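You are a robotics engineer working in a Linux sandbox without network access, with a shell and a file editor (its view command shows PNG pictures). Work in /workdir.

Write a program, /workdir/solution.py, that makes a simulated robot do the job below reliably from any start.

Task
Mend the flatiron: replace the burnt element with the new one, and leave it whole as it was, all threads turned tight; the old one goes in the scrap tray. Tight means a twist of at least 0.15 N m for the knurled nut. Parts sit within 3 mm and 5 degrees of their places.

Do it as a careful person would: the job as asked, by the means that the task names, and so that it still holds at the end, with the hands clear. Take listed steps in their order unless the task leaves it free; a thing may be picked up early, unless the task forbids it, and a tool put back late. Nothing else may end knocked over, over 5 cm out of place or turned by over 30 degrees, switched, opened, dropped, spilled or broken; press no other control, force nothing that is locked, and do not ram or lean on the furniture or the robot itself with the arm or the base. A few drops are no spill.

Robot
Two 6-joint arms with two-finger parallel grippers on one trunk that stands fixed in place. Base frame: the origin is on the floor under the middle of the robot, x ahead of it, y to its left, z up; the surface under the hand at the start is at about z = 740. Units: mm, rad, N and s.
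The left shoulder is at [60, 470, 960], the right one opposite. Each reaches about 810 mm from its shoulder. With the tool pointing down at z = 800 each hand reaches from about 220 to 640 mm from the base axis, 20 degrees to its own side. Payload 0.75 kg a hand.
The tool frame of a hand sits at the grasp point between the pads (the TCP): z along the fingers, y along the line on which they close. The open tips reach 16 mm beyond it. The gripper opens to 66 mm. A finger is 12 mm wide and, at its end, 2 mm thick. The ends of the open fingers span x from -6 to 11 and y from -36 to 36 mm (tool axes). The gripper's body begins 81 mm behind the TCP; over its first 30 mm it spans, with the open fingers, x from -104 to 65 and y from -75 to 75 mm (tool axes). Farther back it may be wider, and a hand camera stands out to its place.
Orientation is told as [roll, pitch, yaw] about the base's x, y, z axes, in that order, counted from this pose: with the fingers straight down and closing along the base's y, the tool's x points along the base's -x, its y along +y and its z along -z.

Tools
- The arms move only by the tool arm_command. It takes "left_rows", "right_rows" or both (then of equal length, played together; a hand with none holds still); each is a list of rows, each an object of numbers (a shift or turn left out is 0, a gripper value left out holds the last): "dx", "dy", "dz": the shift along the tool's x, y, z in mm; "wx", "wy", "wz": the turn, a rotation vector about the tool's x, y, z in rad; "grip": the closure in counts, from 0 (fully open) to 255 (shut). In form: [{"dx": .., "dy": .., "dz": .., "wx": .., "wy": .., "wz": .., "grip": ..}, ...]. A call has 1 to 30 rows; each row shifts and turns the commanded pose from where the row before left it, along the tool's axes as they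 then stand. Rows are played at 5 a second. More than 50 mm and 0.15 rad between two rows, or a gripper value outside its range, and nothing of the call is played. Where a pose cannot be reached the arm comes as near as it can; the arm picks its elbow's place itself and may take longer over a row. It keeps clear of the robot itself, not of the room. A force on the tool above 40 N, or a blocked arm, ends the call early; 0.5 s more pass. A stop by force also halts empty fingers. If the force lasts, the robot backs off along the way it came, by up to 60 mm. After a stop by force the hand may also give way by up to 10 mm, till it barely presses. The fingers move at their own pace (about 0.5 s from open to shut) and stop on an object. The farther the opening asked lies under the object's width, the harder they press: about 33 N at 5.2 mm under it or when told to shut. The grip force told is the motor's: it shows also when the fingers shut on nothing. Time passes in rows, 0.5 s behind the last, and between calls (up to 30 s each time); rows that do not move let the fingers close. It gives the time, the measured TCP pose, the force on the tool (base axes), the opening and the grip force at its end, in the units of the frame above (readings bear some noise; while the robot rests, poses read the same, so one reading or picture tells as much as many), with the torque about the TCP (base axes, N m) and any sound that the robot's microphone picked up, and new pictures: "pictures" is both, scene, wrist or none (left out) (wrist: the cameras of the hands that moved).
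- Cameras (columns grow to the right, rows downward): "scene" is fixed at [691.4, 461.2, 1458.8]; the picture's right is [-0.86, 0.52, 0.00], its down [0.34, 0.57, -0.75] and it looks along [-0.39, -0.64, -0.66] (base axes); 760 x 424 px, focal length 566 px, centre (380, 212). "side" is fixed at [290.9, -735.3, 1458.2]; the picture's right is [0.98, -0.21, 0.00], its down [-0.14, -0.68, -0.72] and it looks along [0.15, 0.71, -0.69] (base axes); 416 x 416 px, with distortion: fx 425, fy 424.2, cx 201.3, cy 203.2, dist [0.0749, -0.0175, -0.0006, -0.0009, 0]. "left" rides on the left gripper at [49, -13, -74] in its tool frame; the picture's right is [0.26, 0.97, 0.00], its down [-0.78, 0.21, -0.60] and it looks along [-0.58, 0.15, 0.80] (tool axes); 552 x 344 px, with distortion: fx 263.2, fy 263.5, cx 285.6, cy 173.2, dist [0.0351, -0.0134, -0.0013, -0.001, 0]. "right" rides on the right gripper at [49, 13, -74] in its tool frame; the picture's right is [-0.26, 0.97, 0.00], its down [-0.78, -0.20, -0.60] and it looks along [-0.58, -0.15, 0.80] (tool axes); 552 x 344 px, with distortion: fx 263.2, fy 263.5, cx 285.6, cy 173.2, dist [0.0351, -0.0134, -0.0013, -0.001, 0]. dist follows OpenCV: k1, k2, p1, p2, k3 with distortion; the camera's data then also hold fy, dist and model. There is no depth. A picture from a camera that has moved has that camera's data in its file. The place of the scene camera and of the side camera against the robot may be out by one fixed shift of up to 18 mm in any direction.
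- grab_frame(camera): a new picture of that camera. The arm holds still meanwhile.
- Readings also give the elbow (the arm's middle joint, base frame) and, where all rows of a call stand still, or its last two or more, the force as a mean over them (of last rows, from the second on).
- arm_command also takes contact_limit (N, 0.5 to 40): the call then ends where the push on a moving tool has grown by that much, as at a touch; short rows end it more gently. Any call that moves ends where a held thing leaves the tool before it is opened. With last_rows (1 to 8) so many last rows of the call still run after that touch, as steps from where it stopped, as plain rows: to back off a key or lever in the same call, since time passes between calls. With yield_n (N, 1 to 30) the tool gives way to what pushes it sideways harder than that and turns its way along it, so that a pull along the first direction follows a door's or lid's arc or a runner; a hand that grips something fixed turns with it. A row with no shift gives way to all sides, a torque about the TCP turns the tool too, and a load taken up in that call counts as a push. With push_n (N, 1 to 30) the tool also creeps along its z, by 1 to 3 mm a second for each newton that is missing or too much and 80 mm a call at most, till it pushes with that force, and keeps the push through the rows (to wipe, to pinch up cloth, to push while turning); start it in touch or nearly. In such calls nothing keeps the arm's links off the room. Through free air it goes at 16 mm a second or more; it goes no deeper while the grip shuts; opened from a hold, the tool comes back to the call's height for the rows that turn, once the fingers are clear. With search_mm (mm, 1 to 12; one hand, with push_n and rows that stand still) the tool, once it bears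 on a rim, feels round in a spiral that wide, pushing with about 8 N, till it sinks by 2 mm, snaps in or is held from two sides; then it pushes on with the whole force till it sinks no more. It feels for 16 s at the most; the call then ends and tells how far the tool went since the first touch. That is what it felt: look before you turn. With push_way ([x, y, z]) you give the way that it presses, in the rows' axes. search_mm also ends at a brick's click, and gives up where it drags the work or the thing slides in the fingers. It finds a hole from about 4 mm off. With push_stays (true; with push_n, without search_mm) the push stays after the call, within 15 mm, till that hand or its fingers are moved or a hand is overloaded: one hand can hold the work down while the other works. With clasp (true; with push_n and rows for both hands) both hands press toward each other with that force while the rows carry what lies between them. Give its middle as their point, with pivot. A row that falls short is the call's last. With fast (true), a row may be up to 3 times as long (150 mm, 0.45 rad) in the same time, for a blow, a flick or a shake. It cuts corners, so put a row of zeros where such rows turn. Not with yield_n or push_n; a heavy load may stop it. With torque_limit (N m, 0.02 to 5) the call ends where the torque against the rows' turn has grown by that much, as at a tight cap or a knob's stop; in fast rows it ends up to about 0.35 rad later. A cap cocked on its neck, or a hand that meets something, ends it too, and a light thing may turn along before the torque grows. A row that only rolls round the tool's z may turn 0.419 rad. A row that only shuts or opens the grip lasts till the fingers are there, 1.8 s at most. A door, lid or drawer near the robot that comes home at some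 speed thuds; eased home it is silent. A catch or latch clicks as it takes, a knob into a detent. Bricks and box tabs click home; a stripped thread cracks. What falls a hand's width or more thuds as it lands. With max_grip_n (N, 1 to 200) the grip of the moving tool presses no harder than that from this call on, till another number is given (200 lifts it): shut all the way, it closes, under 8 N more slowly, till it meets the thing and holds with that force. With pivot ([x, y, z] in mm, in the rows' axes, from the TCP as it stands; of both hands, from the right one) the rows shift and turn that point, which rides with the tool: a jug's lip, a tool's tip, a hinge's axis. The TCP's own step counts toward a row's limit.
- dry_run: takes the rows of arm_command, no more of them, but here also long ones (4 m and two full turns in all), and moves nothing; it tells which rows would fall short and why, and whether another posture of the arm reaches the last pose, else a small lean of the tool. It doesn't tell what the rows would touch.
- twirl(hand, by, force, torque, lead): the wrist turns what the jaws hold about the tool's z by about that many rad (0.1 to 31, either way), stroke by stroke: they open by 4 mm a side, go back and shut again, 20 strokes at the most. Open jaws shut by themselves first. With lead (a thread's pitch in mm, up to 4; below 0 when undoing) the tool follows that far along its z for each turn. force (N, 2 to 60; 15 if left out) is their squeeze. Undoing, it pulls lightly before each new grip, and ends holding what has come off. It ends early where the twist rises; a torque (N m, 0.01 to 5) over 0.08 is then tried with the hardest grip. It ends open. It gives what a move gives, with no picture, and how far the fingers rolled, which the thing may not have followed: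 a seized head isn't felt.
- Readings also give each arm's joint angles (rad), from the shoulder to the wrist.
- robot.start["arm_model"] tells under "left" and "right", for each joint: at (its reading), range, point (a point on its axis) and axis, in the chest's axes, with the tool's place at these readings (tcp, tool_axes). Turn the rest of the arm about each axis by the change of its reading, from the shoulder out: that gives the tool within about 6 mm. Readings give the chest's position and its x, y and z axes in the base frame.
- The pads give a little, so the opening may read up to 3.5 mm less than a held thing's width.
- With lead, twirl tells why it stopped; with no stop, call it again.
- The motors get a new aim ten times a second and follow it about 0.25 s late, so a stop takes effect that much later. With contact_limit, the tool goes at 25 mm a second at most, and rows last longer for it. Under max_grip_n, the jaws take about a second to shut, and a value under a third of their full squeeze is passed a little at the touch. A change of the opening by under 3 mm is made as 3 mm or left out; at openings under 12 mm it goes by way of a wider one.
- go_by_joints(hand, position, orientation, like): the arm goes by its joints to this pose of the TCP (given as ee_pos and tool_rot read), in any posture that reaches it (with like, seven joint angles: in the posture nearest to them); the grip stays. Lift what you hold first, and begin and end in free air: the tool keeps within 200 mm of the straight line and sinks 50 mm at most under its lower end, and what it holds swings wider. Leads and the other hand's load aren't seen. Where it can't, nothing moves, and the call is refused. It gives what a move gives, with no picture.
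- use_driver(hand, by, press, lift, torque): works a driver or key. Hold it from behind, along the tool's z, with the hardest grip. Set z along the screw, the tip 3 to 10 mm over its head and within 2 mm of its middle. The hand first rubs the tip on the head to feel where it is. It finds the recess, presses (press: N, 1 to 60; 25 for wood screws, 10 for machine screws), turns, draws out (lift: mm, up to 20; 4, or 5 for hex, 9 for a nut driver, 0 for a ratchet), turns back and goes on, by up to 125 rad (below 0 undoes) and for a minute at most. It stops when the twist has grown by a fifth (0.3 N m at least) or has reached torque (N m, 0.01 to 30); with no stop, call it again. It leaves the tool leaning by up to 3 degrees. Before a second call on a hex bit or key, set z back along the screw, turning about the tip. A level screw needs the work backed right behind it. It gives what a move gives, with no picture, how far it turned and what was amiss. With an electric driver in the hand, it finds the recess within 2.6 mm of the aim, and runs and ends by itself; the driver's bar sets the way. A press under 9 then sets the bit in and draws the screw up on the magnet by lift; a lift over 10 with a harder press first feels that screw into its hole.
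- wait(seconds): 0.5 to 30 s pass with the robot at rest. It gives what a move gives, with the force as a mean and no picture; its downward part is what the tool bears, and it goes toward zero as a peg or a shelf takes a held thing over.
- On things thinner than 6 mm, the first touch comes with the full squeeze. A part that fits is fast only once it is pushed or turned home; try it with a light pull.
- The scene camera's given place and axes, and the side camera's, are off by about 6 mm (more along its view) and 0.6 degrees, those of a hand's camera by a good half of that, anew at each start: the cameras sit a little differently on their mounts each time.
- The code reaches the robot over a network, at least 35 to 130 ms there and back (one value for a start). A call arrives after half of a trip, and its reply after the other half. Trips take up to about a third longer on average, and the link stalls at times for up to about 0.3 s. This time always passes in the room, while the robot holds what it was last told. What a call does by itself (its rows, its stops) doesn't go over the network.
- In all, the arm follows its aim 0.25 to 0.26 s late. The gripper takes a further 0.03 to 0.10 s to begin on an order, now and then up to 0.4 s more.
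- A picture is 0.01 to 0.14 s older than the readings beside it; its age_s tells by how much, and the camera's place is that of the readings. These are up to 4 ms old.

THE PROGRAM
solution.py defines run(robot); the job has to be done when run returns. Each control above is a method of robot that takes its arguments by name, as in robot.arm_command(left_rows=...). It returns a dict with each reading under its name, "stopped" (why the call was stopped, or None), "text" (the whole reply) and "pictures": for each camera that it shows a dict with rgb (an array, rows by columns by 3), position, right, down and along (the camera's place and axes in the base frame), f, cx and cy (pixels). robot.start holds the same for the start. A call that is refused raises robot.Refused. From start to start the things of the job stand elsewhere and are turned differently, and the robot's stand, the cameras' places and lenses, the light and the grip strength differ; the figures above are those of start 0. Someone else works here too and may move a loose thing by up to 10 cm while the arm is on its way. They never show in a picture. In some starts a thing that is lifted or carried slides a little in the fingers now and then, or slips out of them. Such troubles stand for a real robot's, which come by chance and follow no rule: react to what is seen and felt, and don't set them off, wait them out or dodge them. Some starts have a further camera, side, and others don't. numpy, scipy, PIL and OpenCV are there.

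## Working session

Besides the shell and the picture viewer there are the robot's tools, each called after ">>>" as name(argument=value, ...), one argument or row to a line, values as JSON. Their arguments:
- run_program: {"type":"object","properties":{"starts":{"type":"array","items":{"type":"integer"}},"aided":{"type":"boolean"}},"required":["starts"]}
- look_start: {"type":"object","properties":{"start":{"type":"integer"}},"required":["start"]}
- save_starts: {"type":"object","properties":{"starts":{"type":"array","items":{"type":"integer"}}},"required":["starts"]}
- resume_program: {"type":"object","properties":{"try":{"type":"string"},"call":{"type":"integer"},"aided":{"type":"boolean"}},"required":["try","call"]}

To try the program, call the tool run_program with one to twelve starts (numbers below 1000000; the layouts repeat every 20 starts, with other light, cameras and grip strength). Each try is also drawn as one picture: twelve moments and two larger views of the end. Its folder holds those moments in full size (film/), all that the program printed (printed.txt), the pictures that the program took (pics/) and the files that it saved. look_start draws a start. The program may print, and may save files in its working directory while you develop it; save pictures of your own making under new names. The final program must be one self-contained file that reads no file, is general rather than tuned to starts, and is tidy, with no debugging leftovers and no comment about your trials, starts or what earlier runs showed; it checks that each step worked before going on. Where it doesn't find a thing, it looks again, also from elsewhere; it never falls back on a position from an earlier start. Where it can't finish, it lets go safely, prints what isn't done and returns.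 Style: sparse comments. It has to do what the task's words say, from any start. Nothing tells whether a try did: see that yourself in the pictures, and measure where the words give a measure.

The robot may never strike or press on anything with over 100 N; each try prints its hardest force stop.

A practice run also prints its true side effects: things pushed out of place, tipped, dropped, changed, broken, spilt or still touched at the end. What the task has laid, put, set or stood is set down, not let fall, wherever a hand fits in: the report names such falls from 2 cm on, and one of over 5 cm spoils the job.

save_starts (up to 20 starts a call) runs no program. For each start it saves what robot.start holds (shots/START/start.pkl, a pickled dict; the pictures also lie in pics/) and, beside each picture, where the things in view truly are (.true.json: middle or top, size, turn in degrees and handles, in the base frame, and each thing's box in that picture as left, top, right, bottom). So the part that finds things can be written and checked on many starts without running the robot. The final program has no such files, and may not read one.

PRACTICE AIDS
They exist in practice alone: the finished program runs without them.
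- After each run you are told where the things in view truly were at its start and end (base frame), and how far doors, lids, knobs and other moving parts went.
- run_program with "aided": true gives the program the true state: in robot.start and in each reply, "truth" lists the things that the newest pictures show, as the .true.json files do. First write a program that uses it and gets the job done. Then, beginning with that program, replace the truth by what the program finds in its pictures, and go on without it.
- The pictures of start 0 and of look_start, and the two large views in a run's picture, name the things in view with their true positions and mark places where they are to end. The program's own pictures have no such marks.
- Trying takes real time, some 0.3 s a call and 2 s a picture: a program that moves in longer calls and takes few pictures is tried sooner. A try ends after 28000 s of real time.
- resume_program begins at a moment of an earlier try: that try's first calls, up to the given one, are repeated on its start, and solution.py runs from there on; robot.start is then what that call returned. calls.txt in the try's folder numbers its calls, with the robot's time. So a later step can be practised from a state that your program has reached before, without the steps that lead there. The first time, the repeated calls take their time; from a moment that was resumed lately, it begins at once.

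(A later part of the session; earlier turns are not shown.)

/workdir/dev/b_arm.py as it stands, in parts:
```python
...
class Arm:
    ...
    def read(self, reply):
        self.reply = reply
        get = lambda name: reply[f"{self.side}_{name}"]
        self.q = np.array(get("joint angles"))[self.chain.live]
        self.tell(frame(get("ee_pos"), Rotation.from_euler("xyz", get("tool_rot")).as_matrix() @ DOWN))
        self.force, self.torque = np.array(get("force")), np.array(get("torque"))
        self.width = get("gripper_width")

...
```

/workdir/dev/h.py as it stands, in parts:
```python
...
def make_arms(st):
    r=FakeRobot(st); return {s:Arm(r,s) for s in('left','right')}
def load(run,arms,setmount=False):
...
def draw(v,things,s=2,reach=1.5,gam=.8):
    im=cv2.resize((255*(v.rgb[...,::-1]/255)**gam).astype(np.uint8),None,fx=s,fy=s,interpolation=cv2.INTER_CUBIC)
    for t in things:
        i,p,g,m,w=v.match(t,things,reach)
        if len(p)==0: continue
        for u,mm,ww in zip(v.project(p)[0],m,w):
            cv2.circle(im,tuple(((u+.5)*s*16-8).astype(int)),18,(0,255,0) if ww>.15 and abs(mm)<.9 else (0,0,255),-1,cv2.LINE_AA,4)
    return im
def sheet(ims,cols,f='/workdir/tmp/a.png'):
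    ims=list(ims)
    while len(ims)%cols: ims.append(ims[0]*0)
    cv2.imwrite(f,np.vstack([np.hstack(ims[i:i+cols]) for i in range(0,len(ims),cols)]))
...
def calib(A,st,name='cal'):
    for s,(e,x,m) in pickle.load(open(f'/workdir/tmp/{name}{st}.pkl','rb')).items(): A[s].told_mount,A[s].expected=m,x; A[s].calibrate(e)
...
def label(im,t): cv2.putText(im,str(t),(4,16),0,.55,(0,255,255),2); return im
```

```bash
cd /workdir && ls runs/011_start1 runs/012_start1; sed -n 1,75p runs/011_start1/log.txt | cut -c1-200; cat dev/e9.py; python3 - <<'E'
exec(open('/workdir/dev/h.py').read())
A=make_arms(1); calib(A,1)
V=load('012_start1',A); print([v.tag for v in V])
E
```

```text
runs/011_start1:
calls.txt
film
film.png
log.pkl
log.txt
pics
printed.txt
solution.py

runs/012_start1:
calls.txt
film
film.png
log.pkl
log.txt
pics
printed.txt
solution.py
 l t 4.0 p [398.04 200.59 947.39] e [-1.96  0.59 -2.61] [ 0.23  0.48 -0.06] F [-3.8  2.4 -1.5] T [ 0.1   0.04 -0.02] w 66.0 0.0  
 r t 7.9 p [ 349.49 -150.62  948.27] e [-0.51 -0.62 -1.73] [-0.29  0.4  -0.09] F [ 0.5 -0.6  1.4] T [-0.09  0.09 -0.01] w 66.0 0.0  
 r t 10.5 p [ 351.58 -101.33  870.14] e [-0.72  0.37  0.14] [-0.32  0.3   0.14] F [-2.5 -3.1  0.7] T [-0.09  0.11 -0.02] w 28.9 0.0  
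 r t 11.7 p [352.7  -99.56 836.95] e [0.4  2.14 1.95] [ 0.34 -0.27  0.13] F [-0.4  0.1  2. ] T [-0.06  0.12 -0.04] w 28.9 0.0  
 r t 12.7 p [ 351.83 -100.73  826.02] e [-0.47  0.97  1.02] [ 0.39 -0.34  0.21] F [0.8 0.7 2.3] T [-0.11  0.11 -0.04] w 28.9 0.1  
 r t 13.7 p [ 352.17 -102.53  817.62] e [-0.13 -0.83 -1.38] [-0.03  0.15 -0.01] F [-2.6 -3.3  0.5] T [ 0.   -0.08  0.07] w 28.9 0.0  
 r t 14.7 p [ 352.2  -101.87  816.19] e [-0.1  -0.17  0.69] [-0.   -0.04 -0.14] F [ 0.1 -1.3  1.3] T [-0.08  0.1  -0.01] w 28.9 0.0  
rolled r t 15.7 p [ 350.78 -102.35  814.96] e [-1.52 -0.65 -0.54] [ -0.37   0.15 -37.29] F [-4.1 -6.7  4.5] T [ 0.32 -0.22  0.11] w 28.9 0.1  
grip r t 16.7 p [ 351.49 -102.78  815.04] e [-0.81 -1.08 -0.46] [ -0.4   -0.05 -37.59] F [-2.8 -4.8  2.3] T [0.25 0.06 0.11] w 20.4 33.2  
first r t 18.1 p [ 354.07 -103.28  815.29] e [ 1.77 -1.58 -0.21] [-0.19 -0.   37.55] F [ 0.  -2.   3.8] T [-0.08  0.13 -0.05] w 19.4 32.9  
([360.0, -101.0, 802.0], -24.0, 0)
0 r t 27.5 p [ 353.75 -102.53  814.31] e [ 1.45 -0.83 -1.19] [ 0.17  0.2  36.  ] F [ 0.  -1.3  4.2] T [ 0.48  0.16 -0.3 ] w 21.1 20.1  
    ([360.0, -101.0, 802.0], 171.0, 0) 73.23514914512634
1 r t 36.2 p [ 353.65 -102.85  814.42] e [ 1.35 -1.15 -1.08] [-0.02  0.22 35.94] F [-0.4 -2.   2.4] T [ 0.21  0.24 -0.31] w 19.7 15.5  
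    ([360.0, -101.0, 803.0], 10.0, 0) 62.78428864479065
2 r t 45.2 p [ 353.87 -102.36  814.8 ] e [ 1.57 -0.66 -0.7 ] [-0.03  0.09 35.43] F [ 0.1 -0.5  5.8] T [ 0.34  0.37 -0.38] w 21.1 19.7  
    ([360.0, -101.0, 803.0], -148.0, 0) 70.5397002696991
3 r t 54.1 p [ 353.77 -102.66  814.4 ] e [ 1.47 -0.96 -1.1 ] [-0.    0.1  35.83] F [-1.6 -2.4  4. ] T [ 0.65  0.15 -0.32] w 19.7 15.3  
    ([360.0, -101.0, 804.0], 54.0, 0) 73.23981785774231
4 r t 63.3 p [ 353.86 -102.75  814.51] e [ 1.56 -1.05 -0.99] [-0.01  0.16 35.83] F [-0.5 -1.8  4.6] T [ 0.4   0.32 -0.31] w 21.1 19.4  
    ([360.0, -101.0, 805.0], -102.0, 0) 67.6295166015625
5 r t 72.2 p [ 354.35 -103.06  814.61] e [ 2.05 -1.36 -0.89] [-0.09  0.14 36.63] F [-1.3 -3.4  3.7] T [ 0.12  0.16 -0.14] w 20.4 21.2  
    ([360.0, -101.0, 805.0], 93.0, 0) 69.05572605133057
6 r t 81.2 p [ 353.77 -102.37  814.2 ] e [ 1.47 -0.67 -1.3 ] [-0.03  0.09 35.31] F [ 0.6 -0.9  5.1] T [ 0.43  0.38 -0.37] w 21.1 19.2  
    ([360.0, -101.0, 806.0], -54.0, 0) 56.03506827354431
7 r t 89.6 p [ 354.37 -102.98  814.4 ] e [ 2.07 -1.28 -1.1 ] [-0.19  0.06 36.63] F [-0.6 -2.9  4.2] T [ 0.22  0.21 -0.22] w 19.7 18.2  
    ([360.0, -101.0, 806.0], 145.0, 0) 59.03439211845398
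8 r t 97.8 p [ 354.35 -102.54  814.3 ] e [ 2.05 -0.84 -1.2 ] [ 0.17  0.15 36.86] F [ 1.  -1.2  2.8] T [ 0.32  0.1  -0.19] w 19.7 17.2  
    ([361.0, -101.0, 807.0], -28.0, 0) 47.67887997627258
9 r t 107.2 p [ 354.46 -103.06  814.5 ] e [ 2.16 -1.36 -1.  ] [-0.05  0.09 37.09] F [-0.8 -2.4  3. ] T [ 0.29 -0.02 -0.14] w 19.7 16.6  
    ([361.0, -101.0, 807.0], -170.0, 0) 57.45397973060608
pull r t 110.4 p [ 350.8  -101.58  815.27] e [-1.43 -0.87 -9.31] [-0.37  0.32  0.02] F [  4.5   7.  -14.1] T [ 0.23 -0.23 -0.03] w 20.4 32.0  
    ([358.0, -102.0, 808.0], -170.0, 0)
back r t 113.4 p [ 352.17 -102.75  815.23] e [-0.13 -1.05 -1.77] [-0.15  0.16 -0.01] F [-0.9 -0.8  1.6] T [-0.02  0.    0.  ] w 27.5 0.0  
10 r t 123.2 p [ 354.05 -104.77  813.6 ] e [ 1.75 -3.07 -3.4 ] [-0.17  0.   36.8 ] F [-0.4 -2.8  0.3] T [ 0.33 -0.01 -0.1 ] w 19.7 15.4  
    ([360.0, -103.0, 808.0], 19.0, 0) 54.103041648864746
pull r t 126.6 p [ 351.29 -105.9   817.78] e [-0.84 -1.05 -5.91] [-0.37  0.33 -0.09] F [ 2.4  3.4 -4.8] T [ 0.13 -0.09 -0.03] w 19.4 33.1  
    ([359.0, -103.0, 812.0], 17.0, 1)
back r t 129.6 p [ 352.2  -102.08  817.9 ] e [-0.1  -0.38  0.9 ] [-0.17 -0.07  0.16] F [-0.5 -1.7  1.9] T [-0.1   0.08  0.01] w 28.6 0.0  
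11 r t 139.4 p [ 352.69 -101.75  816.81] e [ 0.39 -0.05 -0.19] [ 0.02  0.11 36.46] F [-0.9 -1.7  4.4] T [ 0.31  0.37 -0.31] w 21.1 20.4  
    ([360.0, -101.0, 808.0], -139.0, 0) 52.21315121650696
pull r t 142.6 p [ 350.99 -101.42  824.17] e [-1.04 -0.84 -3.01] [-0.38  0.26 -0.14] F [ 1.7  2.9 -3.1] T [ 0.07 -0.12 -0.01] w 20.7 32.5  
    ([358.0, -102.0, 815.0], -135.0, 0)
lift r t 144.0 p [ 350.42 -102.79  841.85] e [-1.6  -2.21 -5.33] [-0.64  0.43  0.03] F [ 0.8 -0.3 -3.5] T [ 0.14 -0.12  0.03] w 20.7 32.2  
[([358.0, -103.0, 832.0], -135.0, 1), ([362.0, 54.0, 802.0], -88.0, 0)]
 r t 147.6 p [ 292.49 -140.06  784.31] e [ 0.49 -0.06 -0.69] [ 0.04 -0.25  0.05] F [0.4 0.7 1.4] T [-0.1   0.07  0.02] w 20.7 33.1  
 r t 149.8 p [ 291.71 -141.23  770.33] e [-0.29 -1.23 -0.67] [-0.11 -0.02  0.26] F [-0.6  0.9  1.2] T [-0.1   0.02  0.03] w 20.7 32.7  
[([300.0, -142.0, 761.0], -135.0, 0), ([362.0, 54.0, 802.0], -88.0, 0)]
 l t 157.4 p [349.67  50.36 869.92] e [-2.83 -2.64 -0.08] [-0.13  0.08 -0.04] F [-3.3  5.3 -0.9] T [-0.11 -0.01  0.02] w 28.9 0.1  
 l t 158.6 p [351.75  53.11 833.75] e [-0.75  0.11 -1.25] [ 0.01  0.16 -0.27] F [ 0.2 -1.7  1.7] T [0.07 0.09 0.  ] w 28.9 0.0  
 l t 159.7 p [352.45  51.99 825.49] e [-0.05 -1.01  0.49] [-0.01  0.06 -0.31] F [ 0.1 -0.9  1.7] T [0.07 0.08 0.02] w 28.9 0.0  
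 l t 160.6 p [352.3   52.69 819.24] e [-0.2  -0.31  0.24] [ 0.2   0.05 -0.  ] F [ 0.4 -0.7  1.9] T [0.04 0.11 0.02] w 28.9 0.0  
 l t 161.7 p [353.66  53.33 815.9 ] e [1.16 0.33 0.4 ] [ 0.18 -0.45 -0.26] F [ 0.5 -0.5  1.9] T [0.05 0.11 0.  ] w 28.9 0.2  
rolled l t 162.7 p [354.74  55.43 814.31] e [ 2.24  2.43 -1.19] [  0.31  -0.26 -38.12] F [-0.4 -0.4  1.4] T [ 0.   -0.02  0.01] w 28.9 0.1  
grip l t 163.7 p [355.23  55.22 814.31] e [ 2.73  2.22 -1.19] [  0.27  -0.37 -38.24] F [ 1.2 -0.7  4.1] T [0.09 0.08 0.04] w 20.7 33.0  
first l t 165.2 p [353.46  55.17 814.5 ] e [ 0.96  2.17 -1.  ] [ 0.23 -0.28 38.08] F [-1.3  1.4  7.8] T [-0.21  0.   -0.1 ] w 20.4 33.2  
([361.0, 54.0, 802.0], -14.0, 0)
0 l t 174.7 p [352.46  55.39 812.81] e [-0.04  2.39 -2.69] [ 0.38 -0.22 36.98] F [-1.7  3.3  7.5] T [-0.6  -0.05 -0.24] w 19.7 16.2  
    ([360.0, 54.0, 802.0], -168.0, 0) 52.61921215057373
1 l t 183.7 p [350.8   55.93 811.93] e [-1.7   2.93 -3.57] [ 0.74 -0.18 37.97] F [-2.1  2.1  4.7] T [ 0.07  0.13 -0.03] w 20.4 17.8  
    ([359.0, 54.0, 803.0], 29.0, 0) 57.393484592437744
2 l t 191.9 p [350.41  56.14 811.74] e [-2.09  3.14 -3.76] [ 0.85 -0.15 37.97] F [-2.4  2.   6.8] T [0.07 0.12 0.03] w 20.4 20.9  
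    ([359.0, 54.0, 803.0], -141.0, 0) 42.41421365737915
3 l t 200.3 p [350.68  55.43 811.72] e [-1.82  2.43 -3.78] [ 0.62 -0.15 37.85] F [-3.4  2.7  7.1] T [-0.04  0.03 -0.06] w 19.7 15.6  
    ([359.0, 53.0, 804.0], 58.0, 0) 50.814953088760376
4 l t 208.6 p [349.23  56.27 811.63] e [-3.27  3.27 -3.87] [ 1.   -0.04 37.97] F [-3.4  2.9  6.1] T [ 0.01  0.12 -0.04] w 20.4 19.3  
    ([358.0, 54.0, 805.0], -100.0, 0) 41.17238187789917
5 l t 216.7 p [349.43  56.76 811.65] e [-3.07  3.76 -3.85] [ 1.03 -0.09 37.74] F [-3.   2.8  6.3] T [ 0.05  0.04 -0.06] w 19.7 15.6  
    ([358.0, 54.0, 805.0], 98.0, 0) 35.91079545021057
6 l t 224.9 p [350.    55.34 811.43] e [-2.5   2.34 -4.07] [ 0.75 -0.17 37.56] F [-1.8  3.1  5.9] T [-0.18 -0.04 -0.09] w 19.7 14.9  
    ([358.0, 54.0, 806.0], -71.0, 0) 44.370161056518555
7 l t 234.3 p [349.36  56.66 811.66] e [-3.14  3.66 -3.84] [ 1.16 -0.18 37.98] F [-4.2  4.2  5.2] T [ 0.1   0.11 -0.03] w 19.7 15.5  
    ([358.0, 54.0, 806.0], 144.0, 0) 46.55770516395569
8 l t 243.7 p [349.54  56.67 811.54] e [-2.96  3.67 -3.96] [ 1.11 -0.01 38.21] F [-3.   4.5  7.1] T [-0.09  0.06 -0.04] w 20.1 18.9  
    ([358.0, 54.0, 807.0], 2.0, 0) 46.622394323349
def down(A,P,z0,z1,name):
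    for z in np.arange(z0,z1,-3):
        A.move(P(z),free=False); show(A); say(truth(A.reply,name))
        if A.pose[2,3]-z>5.5: break
def run(robot):
    L,R=arms(robot); h=math.pi/2
    P=lambda z: hand_pose([484,-58,z],h,.25)@frame([-3,0,0])
    R.grip(40); R.move(P(860)); snap(R,'plate parked'); R.grip(66)
    for p,hh,d,pi in [((352,-35,765),h,220,0),((352,-70,765),h,150,-.2),((352,20,765),h,150,-.1),((352,-35,765),0.8,190,0),((352,-35,765),0.3,200,.3),((480,-60,760),h,220,.3),((480,-60,760),.7,220,.2)]:
        look(R,p,hh,d,pi,'burnt')
    G=lambda z: hand_pose([351.5,14.5,z],1.0,.1)@frame([-3,0,0])
    R.move(G(870)); R.grip(40); R.settle(G(815)); R.move(G(798)); R.move(G(788)); show(R); snap(R,'burnt open')
    R.grip(0); show(R,'burnt grip'); snap(R,'burnt grip')
    for z in (796,810,830,850): R.move(G(z),step=8); show(R); say(truth(R.reply,'burnt element'),truth(R.reply,'sole plate'))
    snap(R,'burnt up')
    P=lambda z: hand_pose([412.5-48,-243,z],1.0+h,.1)@frame([-3,0,0])
    R.move(P(850)); R.move(P(800)); R.move(P(792)); show(R); down(R,P,789,765,'burnt element')
    R.grip(40); R.move(P(860)); R.grip(66); snap(R,'in tray')
    for p,hh,d,pi in [((412,-243,760),h,220,0),((412,-243,760),0.5,220,0),((352,-35,765),h,220,0),((352,-95,790),h,110,-.1),((352,-100,790),0.8,100,.3),((352,-100,800),h,100,.7),((352,-35,765),0.8,190,0),((352,-35,765),0.3,200,.3)]:
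        look(R,p,hh,d,pi,'sole')
    R.move(hand_pose([350,-280,950],h,.3))
    for p,hh,d,pi in [((352,-35,770),-h,220,0.1),((352,54,790),-h,110,0),((352,206,770),-h,200,0),((352,206,770),-.8,170,0),((352,206,770),0,190,0),((352,206,770),-h,200,.4),((487,180,790),-h,220,0.1),((487,180,790),-.6,220,0.1)]:
        look(L,p,hh,d,pi,'new')
    G=lambda z: hand_pose([353,255,z],-h,.15)@frame([-3,0,0])
    L.move(G(900)); L.grip(40); L.move(G(850)); snap(L,'new above'); L.settle(G(815)); L.move(G(798)); L.move(G(788)); show(L); snap(L,'new open')
    L.grip(0); show(L,'new grip'); snap(L,'new grip')
    for z in (796,810,850): L.move(G(z),step=8); show(L); say(truth(L.reply,'new element'))
    snap(L,'new up')
    P=lambda z: hand_pose([352,15,z],-h,.15)@frame([-3,0,0])
    L.move(P(850)); L.settle(P(843)); show(L); say(truth(L.reply,'new element'),truth(L.reply,'sole plate')); snap(L,'new hover')
    for p,hh,d,pi in [((352,-70,800),h,170,0.3),((352,-90,800),.7,150,0.4)]:
        look(R,p,hh,d,pi,'obs new')
['obs cover', 'obs cover', 'under', 'under', 'cover parked', 'plate', 'plate', 'plate', 'plate', 'plate', 'plate', 'plate', 'plate', 'plate', 'plate', 'plate', 'plate', 'plate', 'plate']
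```

```bash
cd /workdir && python3 - <<'E'
exec(open('/workdir/dev/h.py').read())
A=make_arms(1); calib(A,1)
V=load('012_start1',A); W=load('014_start1',A)
sheet([label(draw(v,[],1.5,gam=.6),v.tag) for v in V[:4]+W[-4:]],2)
E
```

```text
(no output)
```

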